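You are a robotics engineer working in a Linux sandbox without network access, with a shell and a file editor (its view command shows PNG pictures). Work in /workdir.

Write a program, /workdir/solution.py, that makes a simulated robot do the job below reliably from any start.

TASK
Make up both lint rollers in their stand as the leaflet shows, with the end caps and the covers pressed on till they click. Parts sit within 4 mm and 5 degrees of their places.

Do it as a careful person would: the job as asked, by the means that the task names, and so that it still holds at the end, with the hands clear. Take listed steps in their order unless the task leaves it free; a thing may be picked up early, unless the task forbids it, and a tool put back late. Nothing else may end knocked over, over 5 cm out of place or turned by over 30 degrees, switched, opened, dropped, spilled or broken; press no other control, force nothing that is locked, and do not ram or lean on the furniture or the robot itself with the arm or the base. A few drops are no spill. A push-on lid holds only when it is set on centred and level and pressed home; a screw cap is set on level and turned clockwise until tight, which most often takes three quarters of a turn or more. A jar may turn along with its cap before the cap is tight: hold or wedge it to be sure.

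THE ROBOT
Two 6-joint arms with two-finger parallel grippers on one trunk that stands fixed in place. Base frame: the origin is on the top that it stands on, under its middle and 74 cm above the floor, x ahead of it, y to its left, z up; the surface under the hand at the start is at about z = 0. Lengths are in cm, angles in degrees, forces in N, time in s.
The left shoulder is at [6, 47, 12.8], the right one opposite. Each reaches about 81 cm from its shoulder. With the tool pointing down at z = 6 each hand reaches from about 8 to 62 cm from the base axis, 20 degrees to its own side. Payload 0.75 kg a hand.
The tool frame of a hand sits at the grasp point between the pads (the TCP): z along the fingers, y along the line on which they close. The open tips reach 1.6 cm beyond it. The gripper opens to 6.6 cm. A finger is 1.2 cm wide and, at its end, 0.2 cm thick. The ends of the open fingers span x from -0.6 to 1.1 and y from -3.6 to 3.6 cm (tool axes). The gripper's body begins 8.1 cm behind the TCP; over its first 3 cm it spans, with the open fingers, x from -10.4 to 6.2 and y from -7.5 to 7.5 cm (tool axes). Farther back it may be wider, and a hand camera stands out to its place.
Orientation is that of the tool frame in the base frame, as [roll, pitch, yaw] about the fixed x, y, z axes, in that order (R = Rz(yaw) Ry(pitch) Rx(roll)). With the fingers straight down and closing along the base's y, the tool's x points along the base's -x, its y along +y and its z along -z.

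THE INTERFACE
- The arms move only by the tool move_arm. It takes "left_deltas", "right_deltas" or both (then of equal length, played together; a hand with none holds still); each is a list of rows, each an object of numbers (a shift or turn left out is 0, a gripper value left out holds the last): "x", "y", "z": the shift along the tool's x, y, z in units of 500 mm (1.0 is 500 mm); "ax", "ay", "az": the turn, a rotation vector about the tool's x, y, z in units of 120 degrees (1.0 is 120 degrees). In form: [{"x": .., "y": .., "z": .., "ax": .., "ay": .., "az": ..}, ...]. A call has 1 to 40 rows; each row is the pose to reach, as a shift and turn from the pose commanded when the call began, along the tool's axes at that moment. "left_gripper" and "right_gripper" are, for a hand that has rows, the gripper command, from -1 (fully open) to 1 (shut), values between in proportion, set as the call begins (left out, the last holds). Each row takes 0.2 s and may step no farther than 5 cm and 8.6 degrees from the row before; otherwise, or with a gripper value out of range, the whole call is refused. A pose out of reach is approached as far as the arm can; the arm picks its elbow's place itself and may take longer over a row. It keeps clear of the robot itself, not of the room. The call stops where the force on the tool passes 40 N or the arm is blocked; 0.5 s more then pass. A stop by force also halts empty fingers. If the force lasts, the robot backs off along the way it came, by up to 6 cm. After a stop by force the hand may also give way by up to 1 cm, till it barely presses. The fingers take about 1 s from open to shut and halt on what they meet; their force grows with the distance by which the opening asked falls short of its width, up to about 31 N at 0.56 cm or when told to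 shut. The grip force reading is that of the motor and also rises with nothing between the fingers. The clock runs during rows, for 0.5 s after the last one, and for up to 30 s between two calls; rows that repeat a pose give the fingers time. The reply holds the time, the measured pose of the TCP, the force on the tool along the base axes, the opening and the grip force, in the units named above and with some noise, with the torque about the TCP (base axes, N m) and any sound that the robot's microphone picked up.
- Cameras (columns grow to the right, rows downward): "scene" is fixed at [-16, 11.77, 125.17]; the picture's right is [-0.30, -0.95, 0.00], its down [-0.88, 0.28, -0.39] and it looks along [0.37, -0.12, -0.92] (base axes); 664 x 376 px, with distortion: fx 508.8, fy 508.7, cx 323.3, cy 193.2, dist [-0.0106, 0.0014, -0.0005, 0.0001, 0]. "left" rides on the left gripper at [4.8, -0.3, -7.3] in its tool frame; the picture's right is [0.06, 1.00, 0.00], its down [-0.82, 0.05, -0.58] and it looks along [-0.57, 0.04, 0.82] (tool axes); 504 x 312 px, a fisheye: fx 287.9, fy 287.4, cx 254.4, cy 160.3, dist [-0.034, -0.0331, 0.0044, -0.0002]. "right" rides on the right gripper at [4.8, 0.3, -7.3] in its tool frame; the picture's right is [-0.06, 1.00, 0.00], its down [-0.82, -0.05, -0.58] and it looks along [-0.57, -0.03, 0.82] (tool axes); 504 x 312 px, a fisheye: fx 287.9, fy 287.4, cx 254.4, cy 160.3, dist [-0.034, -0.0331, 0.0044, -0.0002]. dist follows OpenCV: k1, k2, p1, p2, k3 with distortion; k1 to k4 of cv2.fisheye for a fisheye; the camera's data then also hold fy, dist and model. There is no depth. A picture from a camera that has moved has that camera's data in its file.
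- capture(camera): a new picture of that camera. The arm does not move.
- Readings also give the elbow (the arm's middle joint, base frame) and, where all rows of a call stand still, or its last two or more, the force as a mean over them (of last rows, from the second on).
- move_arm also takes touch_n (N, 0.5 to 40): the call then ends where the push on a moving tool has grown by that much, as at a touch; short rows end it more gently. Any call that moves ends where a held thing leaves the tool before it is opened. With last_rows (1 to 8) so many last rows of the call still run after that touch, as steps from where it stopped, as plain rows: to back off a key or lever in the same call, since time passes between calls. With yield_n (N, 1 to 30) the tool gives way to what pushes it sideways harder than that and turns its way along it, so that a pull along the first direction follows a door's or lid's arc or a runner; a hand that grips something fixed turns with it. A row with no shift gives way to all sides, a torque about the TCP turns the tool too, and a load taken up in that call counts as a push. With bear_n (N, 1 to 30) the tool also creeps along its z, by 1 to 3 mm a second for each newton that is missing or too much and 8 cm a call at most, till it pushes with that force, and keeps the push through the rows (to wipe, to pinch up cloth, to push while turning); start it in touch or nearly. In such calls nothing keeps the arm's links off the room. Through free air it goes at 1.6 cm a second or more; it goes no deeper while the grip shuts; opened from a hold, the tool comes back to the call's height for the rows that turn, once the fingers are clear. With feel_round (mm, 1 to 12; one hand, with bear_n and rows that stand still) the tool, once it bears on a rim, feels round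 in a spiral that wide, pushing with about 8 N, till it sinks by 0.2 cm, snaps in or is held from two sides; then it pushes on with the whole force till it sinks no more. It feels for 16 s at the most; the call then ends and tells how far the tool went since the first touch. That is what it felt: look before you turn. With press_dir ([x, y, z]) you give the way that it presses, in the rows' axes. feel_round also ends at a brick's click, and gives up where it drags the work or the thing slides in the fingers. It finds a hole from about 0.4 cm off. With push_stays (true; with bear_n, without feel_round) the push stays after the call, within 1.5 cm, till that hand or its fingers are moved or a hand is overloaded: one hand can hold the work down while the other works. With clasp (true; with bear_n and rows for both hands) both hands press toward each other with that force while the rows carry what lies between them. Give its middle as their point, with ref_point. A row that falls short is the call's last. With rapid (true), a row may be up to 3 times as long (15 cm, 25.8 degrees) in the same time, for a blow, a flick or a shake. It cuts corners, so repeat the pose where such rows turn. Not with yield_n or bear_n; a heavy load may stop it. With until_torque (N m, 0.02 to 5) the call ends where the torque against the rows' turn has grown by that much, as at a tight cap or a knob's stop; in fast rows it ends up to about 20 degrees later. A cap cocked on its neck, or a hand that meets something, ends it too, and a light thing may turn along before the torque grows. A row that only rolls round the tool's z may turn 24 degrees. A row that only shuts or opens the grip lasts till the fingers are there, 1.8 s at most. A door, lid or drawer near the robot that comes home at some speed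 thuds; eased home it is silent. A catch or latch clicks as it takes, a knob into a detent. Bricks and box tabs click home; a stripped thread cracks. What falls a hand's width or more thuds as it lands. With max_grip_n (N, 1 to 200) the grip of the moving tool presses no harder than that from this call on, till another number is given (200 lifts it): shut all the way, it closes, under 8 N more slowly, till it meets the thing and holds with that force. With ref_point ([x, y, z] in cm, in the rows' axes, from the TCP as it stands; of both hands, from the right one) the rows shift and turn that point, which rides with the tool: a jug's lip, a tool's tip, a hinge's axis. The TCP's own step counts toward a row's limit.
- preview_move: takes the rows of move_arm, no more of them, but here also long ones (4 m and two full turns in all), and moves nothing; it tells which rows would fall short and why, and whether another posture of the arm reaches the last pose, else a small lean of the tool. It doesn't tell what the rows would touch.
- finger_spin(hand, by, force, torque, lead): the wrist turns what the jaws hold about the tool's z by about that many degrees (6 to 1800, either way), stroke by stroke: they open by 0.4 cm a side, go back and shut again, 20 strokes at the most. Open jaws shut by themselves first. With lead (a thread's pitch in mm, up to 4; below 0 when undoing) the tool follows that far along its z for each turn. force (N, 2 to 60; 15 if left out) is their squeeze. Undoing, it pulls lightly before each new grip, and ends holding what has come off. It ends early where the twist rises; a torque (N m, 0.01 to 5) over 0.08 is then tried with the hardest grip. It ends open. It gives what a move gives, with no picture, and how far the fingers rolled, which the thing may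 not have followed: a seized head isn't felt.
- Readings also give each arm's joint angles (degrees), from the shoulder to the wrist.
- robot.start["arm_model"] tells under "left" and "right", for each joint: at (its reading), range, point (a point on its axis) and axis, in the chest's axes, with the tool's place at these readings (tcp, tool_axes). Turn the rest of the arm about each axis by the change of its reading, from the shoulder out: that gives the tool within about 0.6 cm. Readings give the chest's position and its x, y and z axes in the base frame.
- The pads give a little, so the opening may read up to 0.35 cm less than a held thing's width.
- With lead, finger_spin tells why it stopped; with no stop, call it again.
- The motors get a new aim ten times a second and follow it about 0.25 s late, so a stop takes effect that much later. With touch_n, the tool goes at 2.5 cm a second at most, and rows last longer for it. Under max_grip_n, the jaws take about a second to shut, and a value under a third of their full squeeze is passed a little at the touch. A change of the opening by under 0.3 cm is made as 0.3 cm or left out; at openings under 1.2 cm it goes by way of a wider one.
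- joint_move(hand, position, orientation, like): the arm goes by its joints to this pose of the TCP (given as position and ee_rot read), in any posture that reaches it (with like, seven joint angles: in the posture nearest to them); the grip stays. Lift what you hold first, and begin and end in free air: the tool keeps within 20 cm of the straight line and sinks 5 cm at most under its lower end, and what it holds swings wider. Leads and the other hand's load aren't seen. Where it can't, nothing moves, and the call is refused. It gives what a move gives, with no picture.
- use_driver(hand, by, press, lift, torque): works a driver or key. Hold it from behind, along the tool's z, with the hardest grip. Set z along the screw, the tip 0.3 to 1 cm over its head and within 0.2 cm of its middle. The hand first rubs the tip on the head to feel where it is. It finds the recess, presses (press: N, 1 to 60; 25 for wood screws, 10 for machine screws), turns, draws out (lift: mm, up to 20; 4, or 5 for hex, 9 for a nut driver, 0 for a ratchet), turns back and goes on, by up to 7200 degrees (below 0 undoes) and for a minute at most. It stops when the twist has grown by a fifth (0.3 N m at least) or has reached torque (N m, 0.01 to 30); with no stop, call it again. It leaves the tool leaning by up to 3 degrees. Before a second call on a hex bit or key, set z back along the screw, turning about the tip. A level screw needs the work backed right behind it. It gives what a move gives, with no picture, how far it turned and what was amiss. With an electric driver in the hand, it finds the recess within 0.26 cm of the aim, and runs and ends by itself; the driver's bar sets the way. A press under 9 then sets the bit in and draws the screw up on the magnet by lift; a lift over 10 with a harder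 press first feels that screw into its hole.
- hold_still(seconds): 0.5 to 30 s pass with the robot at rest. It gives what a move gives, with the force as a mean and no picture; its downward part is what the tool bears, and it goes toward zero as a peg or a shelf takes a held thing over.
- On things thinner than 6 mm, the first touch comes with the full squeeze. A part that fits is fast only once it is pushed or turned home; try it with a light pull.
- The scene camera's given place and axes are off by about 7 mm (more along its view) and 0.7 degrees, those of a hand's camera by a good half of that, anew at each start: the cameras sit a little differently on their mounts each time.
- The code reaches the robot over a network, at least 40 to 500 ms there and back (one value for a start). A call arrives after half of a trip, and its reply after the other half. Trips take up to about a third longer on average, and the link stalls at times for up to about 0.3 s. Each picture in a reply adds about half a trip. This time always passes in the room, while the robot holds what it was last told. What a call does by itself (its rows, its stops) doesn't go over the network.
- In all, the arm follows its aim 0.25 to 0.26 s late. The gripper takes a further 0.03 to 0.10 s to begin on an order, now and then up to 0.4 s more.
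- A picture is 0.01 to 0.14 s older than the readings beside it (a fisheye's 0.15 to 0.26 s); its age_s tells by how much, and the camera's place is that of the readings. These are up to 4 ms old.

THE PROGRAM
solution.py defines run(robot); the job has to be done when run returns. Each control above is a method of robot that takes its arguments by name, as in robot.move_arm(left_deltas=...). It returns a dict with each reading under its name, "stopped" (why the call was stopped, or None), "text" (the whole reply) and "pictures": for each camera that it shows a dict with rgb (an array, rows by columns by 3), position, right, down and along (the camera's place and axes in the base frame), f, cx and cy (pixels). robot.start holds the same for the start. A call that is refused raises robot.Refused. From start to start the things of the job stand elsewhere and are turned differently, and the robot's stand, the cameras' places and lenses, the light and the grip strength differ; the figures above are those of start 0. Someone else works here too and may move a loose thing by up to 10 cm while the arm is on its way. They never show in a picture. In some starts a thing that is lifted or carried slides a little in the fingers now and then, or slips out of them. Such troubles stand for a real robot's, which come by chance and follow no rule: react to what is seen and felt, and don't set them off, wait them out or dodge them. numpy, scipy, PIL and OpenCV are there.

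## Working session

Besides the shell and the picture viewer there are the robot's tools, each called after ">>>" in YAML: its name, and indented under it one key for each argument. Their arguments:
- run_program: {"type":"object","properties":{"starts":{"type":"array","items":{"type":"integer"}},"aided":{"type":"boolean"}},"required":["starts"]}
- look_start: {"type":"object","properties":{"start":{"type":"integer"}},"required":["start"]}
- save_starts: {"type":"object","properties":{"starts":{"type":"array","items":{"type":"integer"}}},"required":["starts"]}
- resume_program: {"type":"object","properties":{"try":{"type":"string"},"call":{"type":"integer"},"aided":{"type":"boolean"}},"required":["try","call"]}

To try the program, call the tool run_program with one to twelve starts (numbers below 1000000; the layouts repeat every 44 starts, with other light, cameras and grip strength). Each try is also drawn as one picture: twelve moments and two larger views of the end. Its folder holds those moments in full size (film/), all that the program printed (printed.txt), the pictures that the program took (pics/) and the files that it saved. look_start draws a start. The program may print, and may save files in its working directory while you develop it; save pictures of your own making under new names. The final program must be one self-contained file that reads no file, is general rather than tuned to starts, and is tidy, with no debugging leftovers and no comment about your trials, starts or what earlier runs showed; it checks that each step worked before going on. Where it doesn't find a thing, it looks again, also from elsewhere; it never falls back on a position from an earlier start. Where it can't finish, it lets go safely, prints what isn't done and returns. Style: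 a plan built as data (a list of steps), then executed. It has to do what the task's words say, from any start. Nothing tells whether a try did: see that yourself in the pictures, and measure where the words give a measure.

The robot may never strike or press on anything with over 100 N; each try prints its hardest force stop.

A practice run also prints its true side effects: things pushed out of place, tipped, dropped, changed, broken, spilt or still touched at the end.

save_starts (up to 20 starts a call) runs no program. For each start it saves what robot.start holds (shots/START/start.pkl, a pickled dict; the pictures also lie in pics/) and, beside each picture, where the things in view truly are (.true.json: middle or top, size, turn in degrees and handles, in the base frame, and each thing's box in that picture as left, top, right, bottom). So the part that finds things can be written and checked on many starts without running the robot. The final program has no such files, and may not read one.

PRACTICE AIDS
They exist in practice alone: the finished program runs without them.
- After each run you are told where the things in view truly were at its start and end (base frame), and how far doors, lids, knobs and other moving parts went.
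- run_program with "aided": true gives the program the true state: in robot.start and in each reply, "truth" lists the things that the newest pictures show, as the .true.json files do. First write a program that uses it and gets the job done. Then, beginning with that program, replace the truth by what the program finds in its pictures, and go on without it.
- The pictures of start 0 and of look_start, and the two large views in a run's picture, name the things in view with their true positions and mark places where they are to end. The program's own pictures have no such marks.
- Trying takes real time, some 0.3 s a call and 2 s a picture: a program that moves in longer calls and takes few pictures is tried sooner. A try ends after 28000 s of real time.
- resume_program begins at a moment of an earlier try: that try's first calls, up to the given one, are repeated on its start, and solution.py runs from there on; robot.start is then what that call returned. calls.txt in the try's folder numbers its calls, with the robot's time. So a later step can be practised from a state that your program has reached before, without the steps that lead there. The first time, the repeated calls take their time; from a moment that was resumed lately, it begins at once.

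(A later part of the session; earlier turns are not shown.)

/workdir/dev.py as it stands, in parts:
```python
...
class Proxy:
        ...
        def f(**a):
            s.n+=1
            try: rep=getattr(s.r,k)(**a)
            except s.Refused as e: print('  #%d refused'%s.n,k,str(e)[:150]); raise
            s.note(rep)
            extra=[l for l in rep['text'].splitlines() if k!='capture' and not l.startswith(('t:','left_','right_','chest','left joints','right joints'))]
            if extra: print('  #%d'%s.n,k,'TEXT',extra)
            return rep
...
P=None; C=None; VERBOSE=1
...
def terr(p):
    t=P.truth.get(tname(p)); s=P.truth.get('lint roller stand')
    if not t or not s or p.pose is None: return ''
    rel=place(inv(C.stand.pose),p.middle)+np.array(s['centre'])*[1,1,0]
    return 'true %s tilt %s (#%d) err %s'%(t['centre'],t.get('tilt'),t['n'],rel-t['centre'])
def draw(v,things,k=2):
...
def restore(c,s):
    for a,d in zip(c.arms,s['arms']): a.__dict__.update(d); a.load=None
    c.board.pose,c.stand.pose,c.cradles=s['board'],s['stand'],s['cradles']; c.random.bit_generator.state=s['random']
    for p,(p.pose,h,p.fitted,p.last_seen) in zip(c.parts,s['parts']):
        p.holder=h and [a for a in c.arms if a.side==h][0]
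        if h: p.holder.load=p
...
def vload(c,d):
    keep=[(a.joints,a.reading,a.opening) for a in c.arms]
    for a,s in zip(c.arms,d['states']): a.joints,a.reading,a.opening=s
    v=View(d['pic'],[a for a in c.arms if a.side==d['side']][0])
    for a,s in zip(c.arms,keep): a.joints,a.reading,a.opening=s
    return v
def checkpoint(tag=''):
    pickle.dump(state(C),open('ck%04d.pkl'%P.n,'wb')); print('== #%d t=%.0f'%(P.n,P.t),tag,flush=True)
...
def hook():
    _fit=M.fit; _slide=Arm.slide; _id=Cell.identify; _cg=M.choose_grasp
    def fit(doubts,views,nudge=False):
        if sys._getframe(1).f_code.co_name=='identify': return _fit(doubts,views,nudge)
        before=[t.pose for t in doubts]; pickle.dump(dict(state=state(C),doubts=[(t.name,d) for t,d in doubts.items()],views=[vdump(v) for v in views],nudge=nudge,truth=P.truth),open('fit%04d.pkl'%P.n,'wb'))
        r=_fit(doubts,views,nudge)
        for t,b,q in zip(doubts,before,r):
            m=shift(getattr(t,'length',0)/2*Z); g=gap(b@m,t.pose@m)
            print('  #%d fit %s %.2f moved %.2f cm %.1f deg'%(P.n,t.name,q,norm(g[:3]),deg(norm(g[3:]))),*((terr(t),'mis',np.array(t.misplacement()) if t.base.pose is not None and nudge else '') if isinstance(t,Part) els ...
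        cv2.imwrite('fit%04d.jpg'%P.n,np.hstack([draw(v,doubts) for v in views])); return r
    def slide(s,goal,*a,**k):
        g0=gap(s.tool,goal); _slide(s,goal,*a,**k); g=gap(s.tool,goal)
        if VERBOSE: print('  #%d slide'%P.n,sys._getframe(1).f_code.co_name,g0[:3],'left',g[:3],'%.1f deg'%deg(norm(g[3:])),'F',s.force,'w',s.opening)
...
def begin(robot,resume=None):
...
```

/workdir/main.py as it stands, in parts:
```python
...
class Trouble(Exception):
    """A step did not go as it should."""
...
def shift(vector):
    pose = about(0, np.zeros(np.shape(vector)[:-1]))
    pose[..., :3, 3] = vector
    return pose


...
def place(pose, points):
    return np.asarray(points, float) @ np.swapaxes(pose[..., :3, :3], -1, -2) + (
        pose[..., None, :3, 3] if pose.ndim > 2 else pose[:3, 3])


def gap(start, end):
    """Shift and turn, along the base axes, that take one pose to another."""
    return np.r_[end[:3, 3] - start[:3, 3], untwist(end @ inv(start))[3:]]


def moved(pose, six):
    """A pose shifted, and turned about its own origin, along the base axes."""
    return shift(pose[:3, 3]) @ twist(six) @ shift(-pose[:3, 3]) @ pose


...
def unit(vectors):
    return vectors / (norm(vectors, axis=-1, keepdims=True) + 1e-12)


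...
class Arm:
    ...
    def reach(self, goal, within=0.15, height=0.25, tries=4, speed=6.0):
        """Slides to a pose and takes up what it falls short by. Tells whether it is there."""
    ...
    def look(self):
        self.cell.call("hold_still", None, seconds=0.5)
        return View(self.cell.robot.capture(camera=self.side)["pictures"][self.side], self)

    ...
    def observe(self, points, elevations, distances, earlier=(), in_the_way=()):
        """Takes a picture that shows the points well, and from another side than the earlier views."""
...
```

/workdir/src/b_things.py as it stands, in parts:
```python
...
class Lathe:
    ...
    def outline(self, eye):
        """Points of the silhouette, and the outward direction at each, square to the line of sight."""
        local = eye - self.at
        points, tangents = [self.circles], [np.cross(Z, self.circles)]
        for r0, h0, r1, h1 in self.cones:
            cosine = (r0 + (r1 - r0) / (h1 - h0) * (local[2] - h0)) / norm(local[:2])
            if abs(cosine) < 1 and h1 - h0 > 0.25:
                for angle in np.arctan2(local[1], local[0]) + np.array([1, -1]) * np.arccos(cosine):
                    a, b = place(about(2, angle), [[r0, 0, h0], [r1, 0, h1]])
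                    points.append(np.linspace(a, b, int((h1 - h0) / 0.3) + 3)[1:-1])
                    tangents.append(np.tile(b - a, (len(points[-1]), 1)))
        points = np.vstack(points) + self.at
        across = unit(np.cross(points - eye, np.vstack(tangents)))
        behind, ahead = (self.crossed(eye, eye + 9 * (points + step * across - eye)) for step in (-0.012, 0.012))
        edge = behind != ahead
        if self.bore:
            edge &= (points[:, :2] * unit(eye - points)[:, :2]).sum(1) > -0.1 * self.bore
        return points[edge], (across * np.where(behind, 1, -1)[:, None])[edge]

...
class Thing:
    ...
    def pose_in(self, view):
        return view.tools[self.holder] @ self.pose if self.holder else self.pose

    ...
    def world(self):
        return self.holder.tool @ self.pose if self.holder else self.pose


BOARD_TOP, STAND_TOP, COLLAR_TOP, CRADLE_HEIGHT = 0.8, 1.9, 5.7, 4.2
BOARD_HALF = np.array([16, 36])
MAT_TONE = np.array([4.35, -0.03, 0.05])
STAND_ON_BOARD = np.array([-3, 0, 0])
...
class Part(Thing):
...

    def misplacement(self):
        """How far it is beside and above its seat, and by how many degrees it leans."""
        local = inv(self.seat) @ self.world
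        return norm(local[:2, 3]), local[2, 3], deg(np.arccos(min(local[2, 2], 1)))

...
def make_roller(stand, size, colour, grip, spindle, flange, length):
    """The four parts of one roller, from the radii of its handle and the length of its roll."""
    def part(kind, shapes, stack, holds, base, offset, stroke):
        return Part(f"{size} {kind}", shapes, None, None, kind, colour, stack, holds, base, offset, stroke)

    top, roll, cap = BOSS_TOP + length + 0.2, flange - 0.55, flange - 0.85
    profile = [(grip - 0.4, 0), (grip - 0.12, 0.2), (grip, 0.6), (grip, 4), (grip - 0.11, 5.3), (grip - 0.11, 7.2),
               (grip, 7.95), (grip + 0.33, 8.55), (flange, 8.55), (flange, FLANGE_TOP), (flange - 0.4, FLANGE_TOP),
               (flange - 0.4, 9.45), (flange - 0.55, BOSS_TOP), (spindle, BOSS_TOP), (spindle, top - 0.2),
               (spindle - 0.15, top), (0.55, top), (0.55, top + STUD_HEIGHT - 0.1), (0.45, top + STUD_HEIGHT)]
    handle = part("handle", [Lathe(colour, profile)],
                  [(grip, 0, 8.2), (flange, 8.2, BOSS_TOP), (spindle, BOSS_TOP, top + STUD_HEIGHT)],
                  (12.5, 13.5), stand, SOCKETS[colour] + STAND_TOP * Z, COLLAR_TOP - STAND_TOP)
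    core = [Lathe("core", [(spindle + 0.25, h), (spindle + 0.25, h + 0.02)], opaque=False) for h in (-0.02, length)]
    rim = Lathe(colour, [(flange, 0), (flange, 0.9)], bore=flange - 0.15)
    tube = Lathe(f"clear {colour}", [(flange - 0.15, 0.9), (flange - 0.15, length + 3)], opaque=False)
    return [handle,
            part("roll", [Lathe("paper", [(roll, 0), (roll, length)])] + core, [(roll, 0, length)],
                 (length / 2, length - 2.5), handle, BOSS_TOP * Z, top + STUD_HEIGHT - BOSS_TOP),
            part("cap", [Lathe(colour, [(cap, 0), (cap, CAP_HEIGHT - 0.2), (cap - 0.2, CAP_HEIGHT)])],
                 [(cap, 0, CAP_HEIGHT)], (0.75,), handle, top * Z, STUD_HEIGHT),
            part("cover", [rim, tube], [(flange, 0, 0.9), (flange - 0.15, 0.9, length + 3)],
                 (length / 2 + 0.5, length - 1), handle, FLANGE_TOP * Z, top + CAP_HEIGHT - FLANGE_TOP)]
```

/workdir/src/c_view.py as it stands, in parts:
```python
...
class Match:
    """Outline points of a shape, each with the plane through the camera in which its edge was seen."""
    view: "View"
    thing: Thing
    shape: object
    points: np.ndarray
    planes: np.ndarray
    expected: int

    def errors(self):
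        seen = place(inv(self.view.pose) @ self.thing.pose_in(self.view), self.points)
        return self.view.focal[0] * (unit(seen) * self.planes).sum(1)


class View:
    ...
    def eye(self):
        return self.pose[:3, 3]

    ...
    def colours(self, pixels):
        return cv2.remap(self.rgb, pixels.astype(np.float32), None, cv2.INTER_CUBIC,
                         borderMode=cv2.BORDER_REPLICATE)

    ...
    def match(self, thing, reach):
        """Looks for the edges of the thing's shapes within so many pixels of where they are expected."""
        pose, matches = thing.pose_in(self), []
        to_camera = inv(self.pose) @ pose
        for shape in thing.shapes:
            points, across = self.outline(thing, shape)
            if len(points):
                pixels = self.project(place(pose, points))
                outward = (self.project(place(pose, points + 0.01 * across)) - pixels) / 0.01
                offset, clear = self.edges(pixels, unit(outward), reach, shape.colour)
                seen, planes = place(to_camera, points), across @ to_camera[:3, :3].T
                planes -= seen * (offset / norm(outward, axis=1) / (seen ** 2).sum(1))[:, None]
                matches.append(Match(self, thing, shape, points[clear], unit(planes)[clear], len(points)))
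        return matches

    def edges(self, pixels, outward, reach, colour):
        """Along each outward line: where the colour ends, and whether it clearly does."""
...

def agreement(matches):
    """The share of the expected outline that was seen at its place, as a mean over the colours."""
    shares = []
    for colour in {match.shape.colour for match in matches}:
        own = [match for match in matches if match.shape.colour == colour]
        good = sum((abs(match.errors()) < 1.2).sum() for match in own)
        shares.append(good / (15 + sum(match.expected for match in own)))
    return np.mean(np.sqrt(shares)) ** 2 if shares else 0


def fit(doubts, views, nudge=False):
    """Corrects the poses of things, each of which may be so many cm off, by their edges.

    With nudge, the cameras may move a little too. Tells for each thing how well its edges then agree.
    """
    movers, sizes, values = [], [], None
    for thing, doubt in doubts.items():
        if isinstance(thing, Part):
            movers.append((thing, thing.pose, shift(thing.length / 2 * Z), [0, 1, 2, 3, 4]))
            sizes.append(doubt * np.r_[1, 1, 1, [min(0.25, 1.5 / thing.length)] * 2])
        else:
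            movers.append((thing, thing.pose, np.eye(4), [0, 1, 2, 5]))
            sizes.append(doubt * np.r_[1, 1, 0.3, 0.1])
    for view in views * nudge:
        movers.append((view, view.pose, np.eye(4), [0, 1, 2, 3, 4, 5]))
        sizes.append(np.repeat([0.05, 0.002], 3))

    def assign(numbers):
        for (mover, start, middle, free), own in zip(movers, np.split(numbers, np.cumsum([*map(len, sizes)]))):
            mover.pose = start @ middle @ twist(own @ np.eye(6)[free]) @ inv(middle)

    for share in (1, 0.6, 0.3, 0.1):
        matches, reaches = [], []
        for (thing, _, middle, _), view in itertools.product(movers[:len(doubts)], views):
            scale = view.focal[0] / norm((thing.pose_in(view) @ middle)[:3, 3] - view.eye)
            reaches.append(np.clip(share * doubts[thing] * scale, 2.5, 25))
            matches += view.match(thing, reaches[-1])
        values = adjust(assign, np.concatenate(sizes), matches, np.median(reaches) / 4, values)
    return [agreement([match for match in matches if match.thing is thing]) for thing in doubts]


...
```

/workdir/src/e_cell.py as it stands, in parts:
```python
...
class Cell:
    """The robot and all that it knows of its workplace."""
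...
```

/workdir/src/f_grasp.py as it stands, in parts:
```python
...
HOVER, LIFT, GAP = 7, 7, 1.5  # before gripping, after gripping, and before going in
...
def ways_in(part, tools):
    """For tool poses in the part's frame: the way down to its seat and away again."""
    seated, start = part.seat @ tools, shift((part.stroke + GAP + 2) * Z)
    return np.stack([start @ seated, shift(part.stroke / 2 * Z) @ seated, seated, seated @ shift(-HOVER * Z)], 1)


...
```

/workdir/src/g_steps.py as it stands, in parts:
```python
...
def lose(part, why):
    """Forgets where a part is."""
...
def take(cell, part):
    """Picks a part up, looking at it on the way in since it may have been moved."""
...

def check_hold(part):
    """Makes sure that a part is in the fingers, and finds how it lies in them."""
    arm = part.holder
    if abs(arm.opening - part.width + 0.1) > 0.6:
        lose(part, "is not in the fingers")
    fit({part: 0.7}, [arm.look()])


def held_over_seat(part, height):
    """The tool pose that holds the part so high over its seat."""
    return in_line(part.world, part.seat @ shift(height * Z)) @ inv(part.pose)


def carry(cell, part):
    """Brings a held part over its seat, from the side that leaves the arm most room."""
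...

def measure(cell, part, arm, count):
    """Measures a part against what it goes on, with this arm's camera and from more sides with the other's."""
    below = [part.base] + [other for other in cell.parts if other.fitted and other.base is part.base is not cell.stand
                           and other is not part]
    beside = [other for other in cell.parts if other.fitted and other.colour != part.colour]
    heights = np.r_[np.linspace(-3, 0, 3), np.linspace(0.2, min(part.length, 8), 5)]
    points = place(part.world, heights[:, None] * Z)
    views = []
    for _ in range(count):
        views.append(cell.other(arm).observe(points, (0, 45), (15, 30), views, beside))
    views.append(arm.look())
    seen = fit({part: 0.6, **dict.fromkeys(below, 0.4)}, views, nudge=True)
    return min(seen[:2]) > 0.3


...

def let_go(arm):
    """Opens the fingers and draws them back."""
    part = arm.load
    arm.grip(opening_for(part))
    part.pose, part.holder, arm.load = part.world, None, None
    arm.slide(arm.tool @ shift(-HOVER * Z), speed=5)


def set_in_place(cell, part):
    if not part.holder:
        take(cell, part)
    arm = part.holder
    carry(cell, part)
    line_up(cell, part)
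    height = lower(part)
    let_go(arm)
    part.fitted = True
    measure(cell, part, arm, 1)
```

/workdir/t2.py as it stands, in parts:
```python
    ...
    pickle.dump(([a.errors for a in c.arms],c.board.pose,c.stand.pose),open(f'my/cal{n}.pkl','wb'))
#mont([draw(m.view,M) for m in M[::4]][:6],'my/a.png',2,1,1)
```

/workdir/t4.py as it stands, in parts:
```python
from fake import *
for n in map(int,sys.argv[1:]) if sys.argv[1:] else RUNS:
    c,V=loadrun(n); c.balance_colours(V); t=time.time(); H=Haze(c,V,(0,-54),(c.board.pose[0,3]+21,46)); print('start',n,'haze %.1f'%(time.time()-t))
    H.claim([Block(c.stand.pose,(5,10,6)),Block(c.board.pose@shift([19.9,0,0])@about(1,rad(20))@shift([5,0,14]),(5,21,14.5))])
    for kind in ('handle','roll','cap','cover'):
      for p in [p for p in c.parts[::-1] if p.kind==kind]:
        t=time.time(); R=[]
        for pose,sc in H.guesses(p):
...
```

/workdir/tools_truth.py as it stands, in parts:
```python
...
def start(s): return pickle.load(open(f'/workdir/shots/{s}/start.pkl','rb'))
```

```bash
cd /workdir && grep -v "slide" runs/014_start0/printed.txt | cut -c1-200; ls runs/014_start0 | tr '\n' ' '
```

```text
  #121 identify 26 views 11 s
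     large handle [32.08 25.96  4.13] axis [ 1. -0.  0.] true [32.3, 25.9, 4.2] tilt 90 (#121) err [-0.03  0.08 -0.07]
     large roll [ 41.45 -28.14   5.8 ] axis [-0. -0.  1.] true [41.8, -28.0, 5.8] tilt 0 (#121) err [ 0.02 -0.09  0.  ]
     large cap [47.37 14.14  1.6 ] axis [ 0.01 -0.03  1.  ] true [47.6, 14.2, 1.6] tilt 0 (#121) err [-0.    0.01 -0.  ]
     large cover [ 45.85 -20.4    3.37] axis [ 0.91 -0.42 -0.01] true [46.2, -20.2, 3.4] tilt 90 (#121) err [-0.01 -0.14 -0.03]
     small handle [31.05 15.93  4.13] axis [ 1. -0.  0.] true [31.3, 15.9, 4.2] tilt 90 (#121) err [-0.02  0.05 -0.07]
     small roll [ 11.37 -26.34   4.07] axis [-0.01 -0.    1.  ] true [11.7, -26.4, 4.0] tilt 0 (#121) err [0.03 0.01 0.07]
     small cap [ 30.16 -15.15   1.6 ] axis [0.01 0.09 1.  ] true [30.5, -15.1, 1.6] tilt 0 (#121) err [-0.01 -0.04  0.  ]
     small cover [ 33.73 -25.64   2.98] axis [ 0.23  0.97 -0.  ] true [34.1, -25.6, 2.9] tilt 90 (#121) err [-0.01 -0.01  0.08]
== #121 t=158 found
  grasp left h 12.5 pitch 15 cam over tool z [-0.26  0.   -0.97] 0.1 s
  #126 fit large handle 0.82 moved 0.12 cm 0.4 deg true [32.3, 25.9, 4.2] tilt 90 (#126) err [-0.05  0.08 -0.2 ] mis 
  #129 fit large handle 0.73 moved 0.13 cm 0.1 deg true [32.3, 25.9, 4.2] tilt 90 (#129) err [-0.17  0.07 -0.24] mis 
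  #134 fit large handle 0.38 moved 1.61 cm 2.1 deg true [32.3, 26.1, 11.3] tilt 87 (#134) err [-1.79 -0.07 -0.77] mis 
  #139 fit large handle 0.17 moved 1.05 cm 2.4 deg true [29.6, 4.4, 21.3] tilt 2 (#139) err [ 0.31 -0.52 -2.87] mis 
  #153 fit large handle 0.16 moved 0.65 cm 0.6 deg true [30.0, 4.0, 20.4] tilt 0 (#153) err [ 0.04  0.07 -2.43] mis [0.27 5.77 0.59]
  #153 fit stand 0.74 moved 0.08 cm 0.2 deg
  #155 fit large handle 0.38 moved 1.31 cm 6.0 deg true [30.0, 4.0, 20.4] tilt 0 (#155) err [ 0.21 -0.07 -1.14] mis 
  #174 fit large handle 0.56 moved 1.15 cm 5.7 deg true [29.7, 4.2, 18.3] tilt 5 (#174) err [-0.05 -0.03 -0.03] mis [0.38 6.11 4.83]
  #174 fit stand 0.74 moved 0.02 cm 0.2 deg
  #197 fit large handle 0.38 moved 0.24 cm 0.4 deg true [30.0, 3.8, 12.3] tilt 0 (#197) err [ 0.04 -0.01 -0.06] mis [0.05 0.04 0.05]
  #197 fit stand 0.71 moved 0.06 cm 0.0 deg
== #197 t=269 large handle
  grasp left h 12.9 pitch 15 cam under tool z [-0.26  0.   -0.97] 0.1 s
  #205 fit small handle 0.74 moved 0.20 cm 0.4 deg true [31.3, 15.9, 4.2] tilt 90 (#205) err [-0.02  0.12 -0.26] mis 
  #210 fit small handle 0.69 moved 0.06 cm 1.1 deg true [31.3, 15.9, 4.2] tilt 90 (#210) err [-0.08  0.11 -0.3 ] mis 
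  #218 fit small handle 0.50 moved 0.11 cm 2.0 deg true [31.3, 15.8, 11.0] tilt 90 (#218) err [-0.02  0.09 -0.09] mis 
  #223 fit small handle 0.55 moved 0.21 cm 1.4 deg true [30.1, -5.9, 18.0] tilt 2 (#223) err [-0.01  0.07 -0.05] mis 
  #237 fit small handle 0.79 moved 0.02 cm 0.5 deg true [30.1, -5.8, 16.4] tilt 1 (#237) err [-0.09 -0.03 -0.05] mis [0.17 5.15 0.48]
  #237 fit stand 0.79 moved 0.07 cm 0.1 deg
  #257 fit small handle 0.69 moved 0.28 cm 0.5 deg true [30.1, -5.8, 11.3] tilt 0 (#257) err [-0.01 -0.02 -0.05] mis [0.11 0.06 0.69]
  #257 fit stand 0.63 moved 0.10 cm 0.1 deg
== #257 t=345 small handle
  grasp right h 7.9 pitch 15 cam under tool z [ 0.    0.97 -0.25] 0.1 s
  #267 fit large roll 0.71 moved 0.20 cm 1.2 deg true [41.8, -28.0, 5.8] tilt 0 (#267) err [ 0.09 -0.28 -0.1 ] mis 
  #270 fit large roll 0.76 moved 0.04 cm 0.3 deg true [41.8, -28.0, 5.8] tilt 0 (#270) err [ 0.08 -0.25 -0.1 ] mis 
  #275 fit large roll 0.55 moved 0.11 cm 1.2 deg true [41.8, -28.1, 12.8] tilt 1 (#275) err [ 0.08 -0.03 -0.05] mis 
  #282 fit large roll 0.78 moved 0.04 cm 0.1 deg true [30.0, 3.6, 30.8] tilt 0 (#282) err [0.09 0.09 0.02] mis 
  #295 fit large roll 0.23 moved 0.09 cm 0.1 deg true [29.9, 3.7, 28.8] tilt 0 (#295) err [0.04 0.03 0.01] mis [ 0.2  12.39  0.97]
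  #295 fit large handle 0.57 moved 0.24 cm 0.7 deg true [30.0, 3.8, 12.3] tilt 0 (#295) err [ 0.19  0.09 -0.18] mis [ 0.25 -0.08  0.68]
  #297 fit large roll 0.76 moved 0.08 cm 0.1 deg true [29.9, 3.7, 28.8] tilt 0 (#297) err [0.09 0.07 0.01] mis 
  #309 fit large roll 0.75 moved 0.14 cm 0.0 deg true [29.9, 3.8, 28.7] tilt 1 (#309) err [-0.01 -0.02 -0.12] mis [ 0.16 12.26  1.84]
  #309 fit large handle 0.69 moved 0.15 cm 0.9 deg true [30.0, 3.8, 12.3] tilt 0 (#309) err [ 0.28  0.01 -0.27] mis [ 0.42 -0.16  1.37]
  #344 fit large roll 0.91 moved 0.16 cm 1.1 deg true [30.1, 3.8, 16.6] tilt 0 (#344) err [ 0.06  0.03 -0.05] mis [0.31 0.14 1.24]
  #344 fit large handle 0.59 moved 0.37 cm 2.1 deg true [30.1, 3.8, 12.3] tilt 0 (#344) err [-0.15 -0.14 -0.19] mis [ 0.36 -0.08  0.86]
== #344 t=459 large roll
  grasp right h 6.0 pitch 30 cam under tool z [ 0.86  0.15 -0.49] 0.1 s
  #353 fit small roll 0.32 moved 0.18 cm 3.1 deg true [11.7, -26.4, 4.0] tilt 0 (#353) err [ 0.02 -0.06 -0.05] mis 
  #356 fit small roll 0.45 moved 0.13 cm 2.7 deg true [11.7, -26.4, 4.0] tilt 0 (#356) err [ 0.07 -0.03 -0.16] mis 
  #361 fit small roll 0.16 moved 0.18 cm 0.3 deg true [11.8, -26.4, 11.2] tilt 1 (#361) err [ 0.04 -0.05 -0.12] mis 
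  #365 fit small roll 0.18 moved 0.02 cm 0.2 deg true [30.1, -6.0, 28.1] tilt 0 (#365) err [-0.06 -0.01 -0.09] mis 
  #378 fit small roll 0.40 moved 0.06 cm 0.4 deg true [29.9, -5.9, 25.9] tilt 0 (#378) err [-0.02 -0.01 -0.1 ] mis [ 0.26 10.46  0.86]
  #378 fit small handle 0.76 moved 0.23 cm 1.4 deg true [30.1, -5.8, 11.3] tilt 0 (#378) err [-0.07 -0.1  -0.26] mis [ 0.21 -0.15  0.72]
  #413 fit small roll 0.33 moved 0.16 cm 1.3 deg true [30.0, -5.8, 15.6] tilt 0 (#413) err [ 0.11  0.01 -0.07] mis [ 0.09 -0.03  0.61]
  #413 fit small handle 0.59 moved 0.23 cm 0.7 deg true [30.1, -5.8, 11.3] tilt 0 (#413) err [-0.02 -0.03 -0.04] mis [0.02 0.06 0.16]
== #413 t=547 small roll
calls.txt ck0121.pkl ck0197.pkl ck0257.pkl ck0344.pkl ck0413.pkl film film.png fit0126.jpg fit0126.pkl fit0129.jpg fit0129.pkl fit0134.jpg fit0134.pkl fit0139.jpg fit0139.pkl fit0153.jpg fit0153.pkl fit0155.jpg fit0155.pkl fit0174.jpg fit0174.pkl fit0197.jpg fit0197.pkl fit0205.jpg fit0205.pkl fit0210.jpg fit0210.pkl fit0218.jpg fit0218.pkl fit0223.jpg fit0223.pkl fit0237.jpg fit0237.pkl fit0257.jpg fit0257.pkl fit0267.jpg fit0267.pkl fit0270.jpg fit0270.pkl fit0275.jpg fit0275.pkl fit0282.jpg fit0282.pkl fit0295.jpg fit0295.pkl fit0297.jpg fit0297.pkl fit0309.jpg fit0309.pkl fit0344.jpg fit0344.pkl fit0353.jpg fit0353.pkl fit0356.jpg fit0356.pkl fit0361.jpg fit0361.pkl fit0365.jpg fit0365.pkl fit0378.jpg fit0378.pkl fit0413.jpg fit0413.pkl id0121.pkl pics printed.txt solution.py start.pkl 
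```

View /workdir/runs/014_start0/film.png

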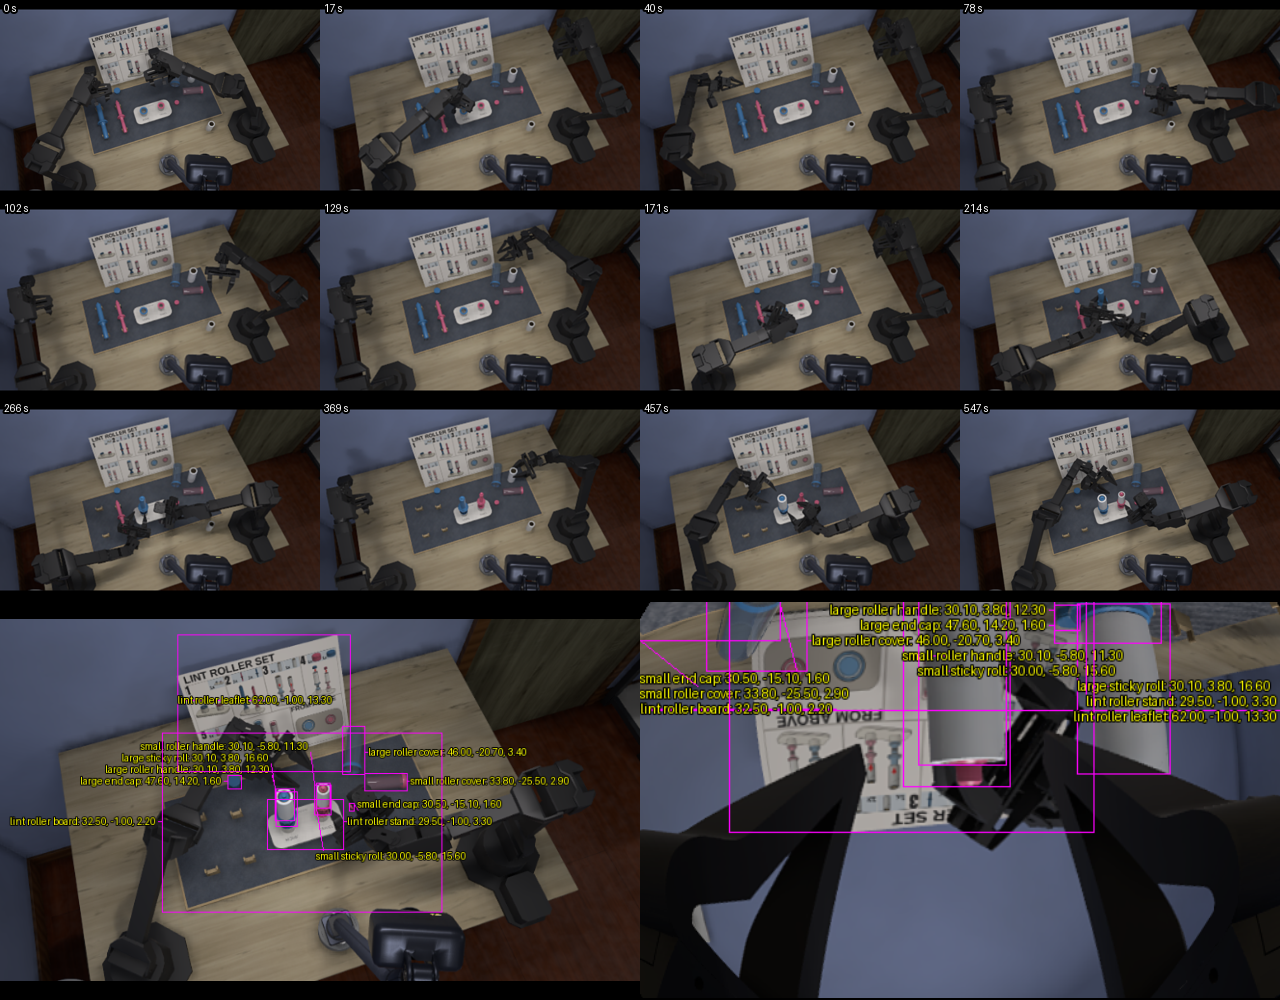

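```bash
cd /workdir && cat > ov.py <<'E'
import sys,cv2,numpy as np,glob
d=glob.glob('runs/'+sys.argv[1])[0]; T=[]
for n in sys.argv[2:]:
    im=cv2.imread(f'{d}/fit{int(n):04d}.jpg')
    for i in range(im.shape[1]//1008):
        t=cv2.resize(im[:,i*1008:i*1008+1008],None,fx=.62,fy=.62,interpolation=cv2.INTER_AREA); cv2.putText(t,n,(4,16),0,.55,(0,255,255),1); T.append(t)
c=3 if len(T)>4 else 2
while len(T)%c: T.append(T[0]*0)
cv2.imwrite('my/a.png',np.vstack([np.hstack(T[i:i+c]) for i in range(0,len(T),c)]))
E
python3 ov.py '014*' 129 134 139 295 353 361 365
```

```text
(no output)
```

View /workdir/my/a.png

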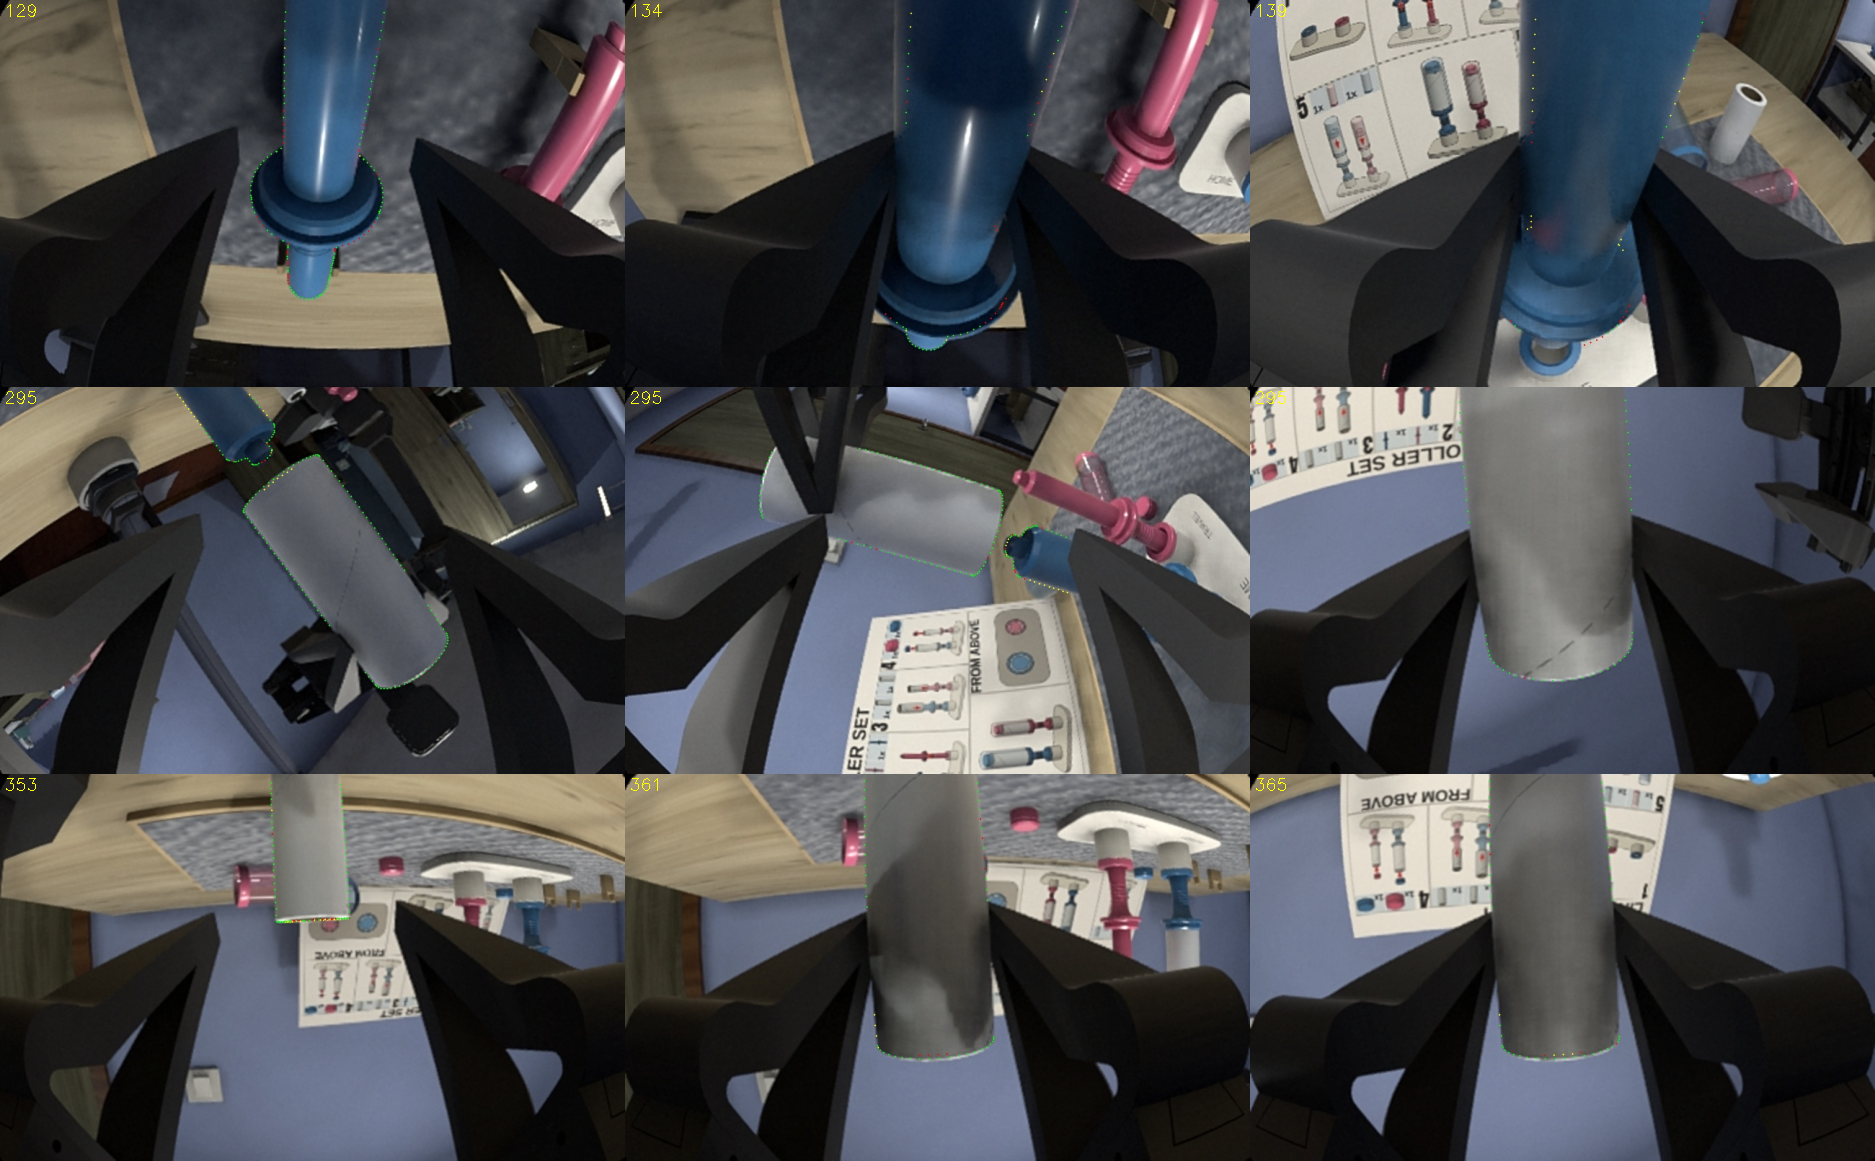

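```bash
cd /workdir && python3 - <<'E'
p='src/c_view.py'; s=open(p).read()
s=s.replace('''    expected: int

    def errors(self):
        seen = place(inv(self.view.pose) @ self.thing.pose_in(self.view), self.points)
        return self.view.focal[0] * (unit(seen) * self.planes).sum(1)
''','''    expected: int
    grain: float  # the pixels that count as one, which are more than one from close by

    def errors(self):
        seen = place(inv(self.view.pose) @ self.thing.pose_in(self.view), self.points)
        return self.view.focal[0] / self.grain * (unit(seen) * self.planes).sum(1)
''')
s=s.replace('''                offset, clear = self.edges(pixels, unit(outward), reach, shape.colour)
''','''                grain = max(1, 0.06 * np.median(norm(outward, axis=1)))
                offset, clear = self.edges(pixels, grain * unit(outward), max(reach / grain, 2.5), shape.colour)
''')
s=s.replace("planes -= seen * (offset / norm(outward, axis=1) / (seen ** 2).sum(1))[:, None]","planes -= seen * (grain * offset / norm(outward, axis=1) / (seen ** 2).sum(1))[:, None]")
s=s.replace("unit(planes)[clear], len(points)))","unit(planes)[clear], len(points), grain))")
a=s.index('def agreement('); b=s.index('def fit(')
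s=s[:a]+'''def agreement(matches):
    """The share of the expected outline that was seen at its place, as a mean over the colours."""
    counts = {}
    for match in matches:
        count = np.array([(abs(match.errors()) < 1.2).sum(), match.expected])
        counts[match.shape.colour] = counts.get(match.shape.colour, 0) + count
    if not counts:
        return 0
    good, expected = np.transpose(list(counts.values()))
    mean = np.average(np.sqrt(good / expected), weights=expected / (expected + 40)) ** 2
    return mean * expected.sum() / (expected.sum() + 15)


'''+s[b:]
s=s.replace('''    for thing, doubt in doubts.items():
        if isinstance(thing, Part):
            movers.append((thing, thing.pose, shift(thing.length / 2 * Z), [0, 1, 2, 3, 4]))
            sizes.append(doubt * np.r_[1, 1, 1, [min(0.25, 1.5 / thing.length)] * 2])
        else:
            movers.append((thing, thing.pose, np.eye(4), [0, 1, 2, 5]))
            sizes.append(doubt * np.r_[1, 1, 0.3, 0.1])
''','''    for thing, doubt in doubts.items():
        middle, leeway = thing.leeway()
        movers.append((thing, thing.pose, middle, np.flatnonzero(leeway)))
        sizes.append(doubt * leeway[leeway > 0])
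''')
s=s.replace('''            reaches.append(np.clip(share * doubts[thing] * scale, 2.5, 25))
''','''            reaches.append(np.clip(share * doubts[thing] * scale, 2.5, 30))
''')
s=s.replace("np.median(reaches) / 4, values)","0.6 + 3 * share * max(doubts.values()), values)")
open(p,'w').write(s)

p='src/b_things.py'; s=open(p).read()
s=s.replace('''        if self.bore:
            edge &=''','''        if np.ptp(self.profile[:, 1]) < 0.1:
            edge &= abs(unit(eye - points)[:, 2]) > 0.3
        if self.bore:
            edge &=''')
s=s.replace('''        return self.holder.tool @ self.pose if self.holder else self.pose
''','''        return self.holder.tool @ self.pose if self.holder else self.pose

    def leeway(self):
        """Its middle, and how far it may shift and turn there for each cm of doubt."""
        return np.eye(4), np.array([1, 1, 0.3, 0, 0, 0.1])
''')
s=s.replace('''    def misplacement(self):''','''    def leeway(self):
        lean = 0.02 if self.fitted else min(0.15, 1.5 / self.length)
        return shift(self.length / 2 * Z), np.array([1, 1, 1, lean, lean, 0])

    def misplacement(self):''')
s=s.replace("SOCKETS[colour] + STAND_TOP * Z, COLLAR_TOP - STAND_TOP)","SOCKETS[colour] + SOCKET_FLOOR * Z, COLLAR_TOP - SOCKET_FLOOR)")
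s=s.replace("BOARD_TOP, STAND_TOP, COLLAR_TOP, CRADLE_HEIGHT = 0.8, 1.9, 5.7, 4.2","BOARD_TOP, STAND_TOP, SOCKET_FLOOR, COLLAR_TOP, CRADLE_HEIGHT = 0.8, 1.9, 1.97, 5.7, 4.2")
open(p,'w').write(s)

p='src/g_steps.py'; s=open(p).read()
a=s.index('def check_hold'); b=s.index('def held_over_seat')
s=s[:a]+'''def check_hold(part):
    if abs(part.holder.opening - part.width + 0.1) > 0.6:
        lose(part, "is not in the fingers")


'''+s[b:]
a=s.index('def measure('); b=s.index('def let_go')
s=s[:a]+'''def measure(cell, part, arm, count, doubt):
    """Measures a part against what it goes on, with this arm's camera and from more sides with the other's."""
    fitted = [other for other in cell.parts if other.fitted and other is not part]
    below = [other for other in fitted if other.colour == part.colour] or [cell.stand]
    beside = [other for other in fitted if other.colour != part.colour]
    for other in fitted:
        other.pose = other.seat
    points = place(part.world, np.linspace(-7, min(part.length, 7), 9)[:, None] * Z)
    views = []
    for _ in range(count):
        views.append(cell.other(arm).observe(points, (0, 45), (16, 30), views, beside))
    views.append(arm.look())
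    seen = fit({part: doubt, **dict.fromkeys(below, 0.5)}, views, nudge=True)
    return min(seen[0], max(seen[1:])) > 0.3


def line_up(cell, part):
    """Measures a held part just over its seat, until it is in line with it."""
    for attempt in range(4):
        seen = measure(cell, part, part.holder, 2, 1.0)
        check_hold(part)
        beside, _, lean = part.misplacement()
        if seen and beside < 1 and lean < 5:
            return
        if seen:
            part.holder.reach(held_over_seat(part, part.stroke + GAP), within=0.3, height=0.4, speed=4)
    raise Trouble(f"the {part.name} cannot be seen well enough")


def lower(part):
    """Slides a part toward its seat, in short steps while it enters. Tells how high over it it ends."""
    arm = part.holder
    arm.reach(held_over_seat(part, part.stroke + 1.2), within=0.2, height=0.3, speed=3)
    height = part.misplacement()[1]
    while height > 0.15:
        wanted = max(height - (0.4 if height > part.stroke - 3.5 else 1.0), 0.03)
        for _ in range(2):
            goal = held_over_seat(part, wanted)
            arm.slide(moved(goal, gap(goal, arm.tool) * [0.4, 0.4, 0, 0.4, 0.4, 0.4]), speed=3)
            height = part.misplacement()[1]
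            if height < wanted + 0.2:
                break
        else:
            break
    return height


'''+s[b:]
s=s.replace("measure(cell, part, arm, 1)","measure(cell, part, arm, 1, 0.8)")
open(p,'w').write(s)
s=open('src/f_grasp.py').read().replace("shift((part.stroke + GAP + 2) * Z)","shift((part.stroke + GAP + 1.5) * Z)"); open('src/f_grasp.py','w').write(s)
E
sh build.sh
cat > refit.py <<'E'
import dev
from dev import *
class Fake:
    Refused=RuntimeError
    def __init__(s,st): s.start=st
def load(d,name):
    d=glob.glob('/workdir/runs/'+d)[0]; D=pickle.load(open(f'{d}/{name}.pkl','rb')); dev.P=Proxy(Fake(pickle.load(open(d+'/start.pkl','rb')))); dev.C=c=Cell(dev.P); restore(c,D['state']); dev.P.truth=D['truth']
    return c,D,[vload(c,v) for v in D['views']],{t.name:t for t in [c.stand]+c.parts}
if __name__=='__main__':
    d=sys.argv[1]; ims=[]
    for n in sys.argv[2:] or sorted(f[-8:-4] for f in glob.glob(f'runs/{d}/fit*.pkl')):
        c,D,V,N=load(d,'fit%04d'%int(n)); doubts={N[k]:x for k,x in D['doubts']}; t=time.time(); r=fit(doubts,V,D['nudge'])
        for p,q in zip(doubts,r): print(n,p.name,'%.2f'%q,*((terr(p),np.array(p.misplacement()) if D['nudge'] else '') if isinstance(p,Part) else ()))
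        ims+=[cv2.resize(draw(v,doubts),None,fx=.62,fy=.62,interpolation=cv2.INTER_AREA) for v in V]
    while len(ims)%3: ims.append(ims[0]*0)
    cv2.imwrite('my/a.png',np.vstack([np.hstack(ims[i:i+3]) for i in range(0,len(ims),3)]))
E
python3 refit.py '014*' 126 129 134 174 197 237 295 309 344 353 356 361 378 413; python3 t4.py 43 15 | cut -c1-170
cat > solution.py <<'E'
import sys; sys.path.insert(0,'/workdir')
from dev import *
def run(robot):
    c,N=begin(robot,('014_start0',413))
    p=N['large cap']; take(c,p); a=p.holder; checkpoint('taken'); carry(c,p); line_up(c,p); checkpoint('lined'); h=lower(p); print('height',h); checkpoint('lowered')
    v=c.other(a).look(); print(terr(p))
    for i in range(6):
        a.slide(held_over_seat(p,p.misplacement()[1]),push=-4*Z); print(p.misplacement(),c.sounds)
        if c.sounds: break
    v=c.other(a).look(); print(terr(p))
E
```

```text
126 large handle 0.82 true [32.3, 25.9, 4.2] tilt 90 (#126) err [-0.06  0.08 -0.21] 
129 large handle 0.75 true [32.3, 25.9, 4.2] tilt 90 (#129) err [-0.15  0.07 -0.23] 
134 large handle 0.49 true [32.3, 26.1, 11.3] tilt 87 (#134) err [-2.02 -0.03 -0.79] 
174 large handle 0.60 true [29.7, 4.2, 18.3] tilt 5 (#174) err [-0.02 -0.09 -0.03] [0.35 6.03 4.27]
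174 stand 0.85
197 large handle 0.40 true [30.0, 3.8, 12.3] tilt 0 (#197) err [ 0.04 -0.01 -0.05] [ 0.07 -0.02  0.09]
197 stand 0.79
237 small handle 0.85 true [30.1, -5.8, 16.4] tilt 1 (#237) err [-0.09 -0.03 -0.05] [0.18 5.09 0.51]
237 stand 0.85
295 large roll 0.93 true [29.9, 3.7, 28.8] tilt 0 (#295) err [0.03 0.02 0.  ] [ 0.22 12.39  0.51]
295 large handle 0.60 true [30.0, 3.8, 12.3] tilt 0 (#295) err [ 0.12  0.03 -0.19] [ 0.07 -0.16  0.15]
309 large roll 0.93 true [29.9, 3.8, 28.7] tilt 1 (#309) err [ 0.03 -0.01 -0.06] [ 0.2  12.3   1.41]
309 large handle 0.66 true [30.0, 3.8, 12.3] tilt 0 (#309) err [ 0.23  0.02 -0.26] [ 0.28 -0.23  0.83]
344 large roll 0.90 true [30.1, 3.8, 16.6] tilt 0 (#344) err [ 0.06  0.03 -0.04] [0.38 0.21 0.21]
344 large handle 0.62 true [30.1, 3.8, 12.3] tilt 0 (#344) err [-0.19 -0.15 -0.25] [ 0.12 -0.22  0.95]
353 small roll 0.77 true [11.7, -26.4, 4.0] tilt 0 (#353) err [ 0.05 -0.05 -0.06] 
356 small roll 0.70 true [11.7, -26.4, 4.0] tilt 0 (#356) err [ 0.08 -0.02 -0.06] 
361 small roll 0.45 true [11.8, -26.4, 11.2] tilt 1 (#361) err [ 0.14 -0.05 -0.09] 
378 small roll 0.78 true [29.9, -5.9, 25.9] tilt 0 (#378) err [-0.01 -0.   -0.09] [ 0.22 10.46  0.24]
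378 small handle 0.69 true [30.1, -5.8, 11.3] tilt 0 (#378) err [ 0.04 -0.03 -0.25] [ 0.07 -0.22  0.2 ]
413 small roll 0.77 true [30.0, -5.8, 15.6] tilt 0 (#413) err [ 0.11  0.01 -0.03] [0.2  0.07 0.13]
413 small handle 0.63 true [30.1, -5.8, 11.3] tilt 0 (#413) err [-0.21 -0.1  -0.1 ] [ 0.32 -0.07  0.62]
start 43 haze 4.2
  small roll    0.59/0.49 0.19/0.32 0.39/0.28 0.18/0.26 0.14/0.43 0.06/0.38 0.09/0.34 0.12/0.32 6 err [-0.02 -0.05 -0.04] 
  large roll    0.73/0.53 0.04/0.27 0.16/0.27 0.17/0.21 0.10/0.40 0.05/0.39 0.08/0.32 0.11/0.31 6 err [ 0.   -0.07 -0.02] 
  small cap     0.65/0.62 0.11/0.18 0.61/0.69 0.56/0.68 0.58/0.68 0.06/0.17 6 err [ 0.06 -0.   -0.1 ] 
  small cover   0.75/0.63 0.17/0.50 0.16/0.42 0.11/0.42 6 err [-0.04 -0.14 -0.03] 
  large cover   0.48/0.55 0.14/0.45 0.16/0.42 0.11/0.39 6 err [ 0.22  0.08 -0.32] BAD
start 15 haze 2.7
  small roll    0.16/0.49 0.12/0.42 0.08/0.36 0.14/0.24 0.64/0.99 0.64/0.92 0.12/0.52 0.23/0.49 6 err [0.03 0.01 0.02] 
  large roll    0.67/0.38 0.12/0.23 0.19/0.19 0.07/0.16 0.11/0.28 0.05/0.26 0.05/0.24 0.23/0.24 6 err [-0.03 -0.04 -0.04] 
  small cover   0.72/0.66 0.19/0.48 0.19/0.48 0.11/0.45 6 err [ 0.03 -0.01  0.04] 
  large cover   0.62/0.56 0.17/0.44 0.23/0.41 0.12/0.35 6 err [-0.01 -0.07 -0.02] 
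```

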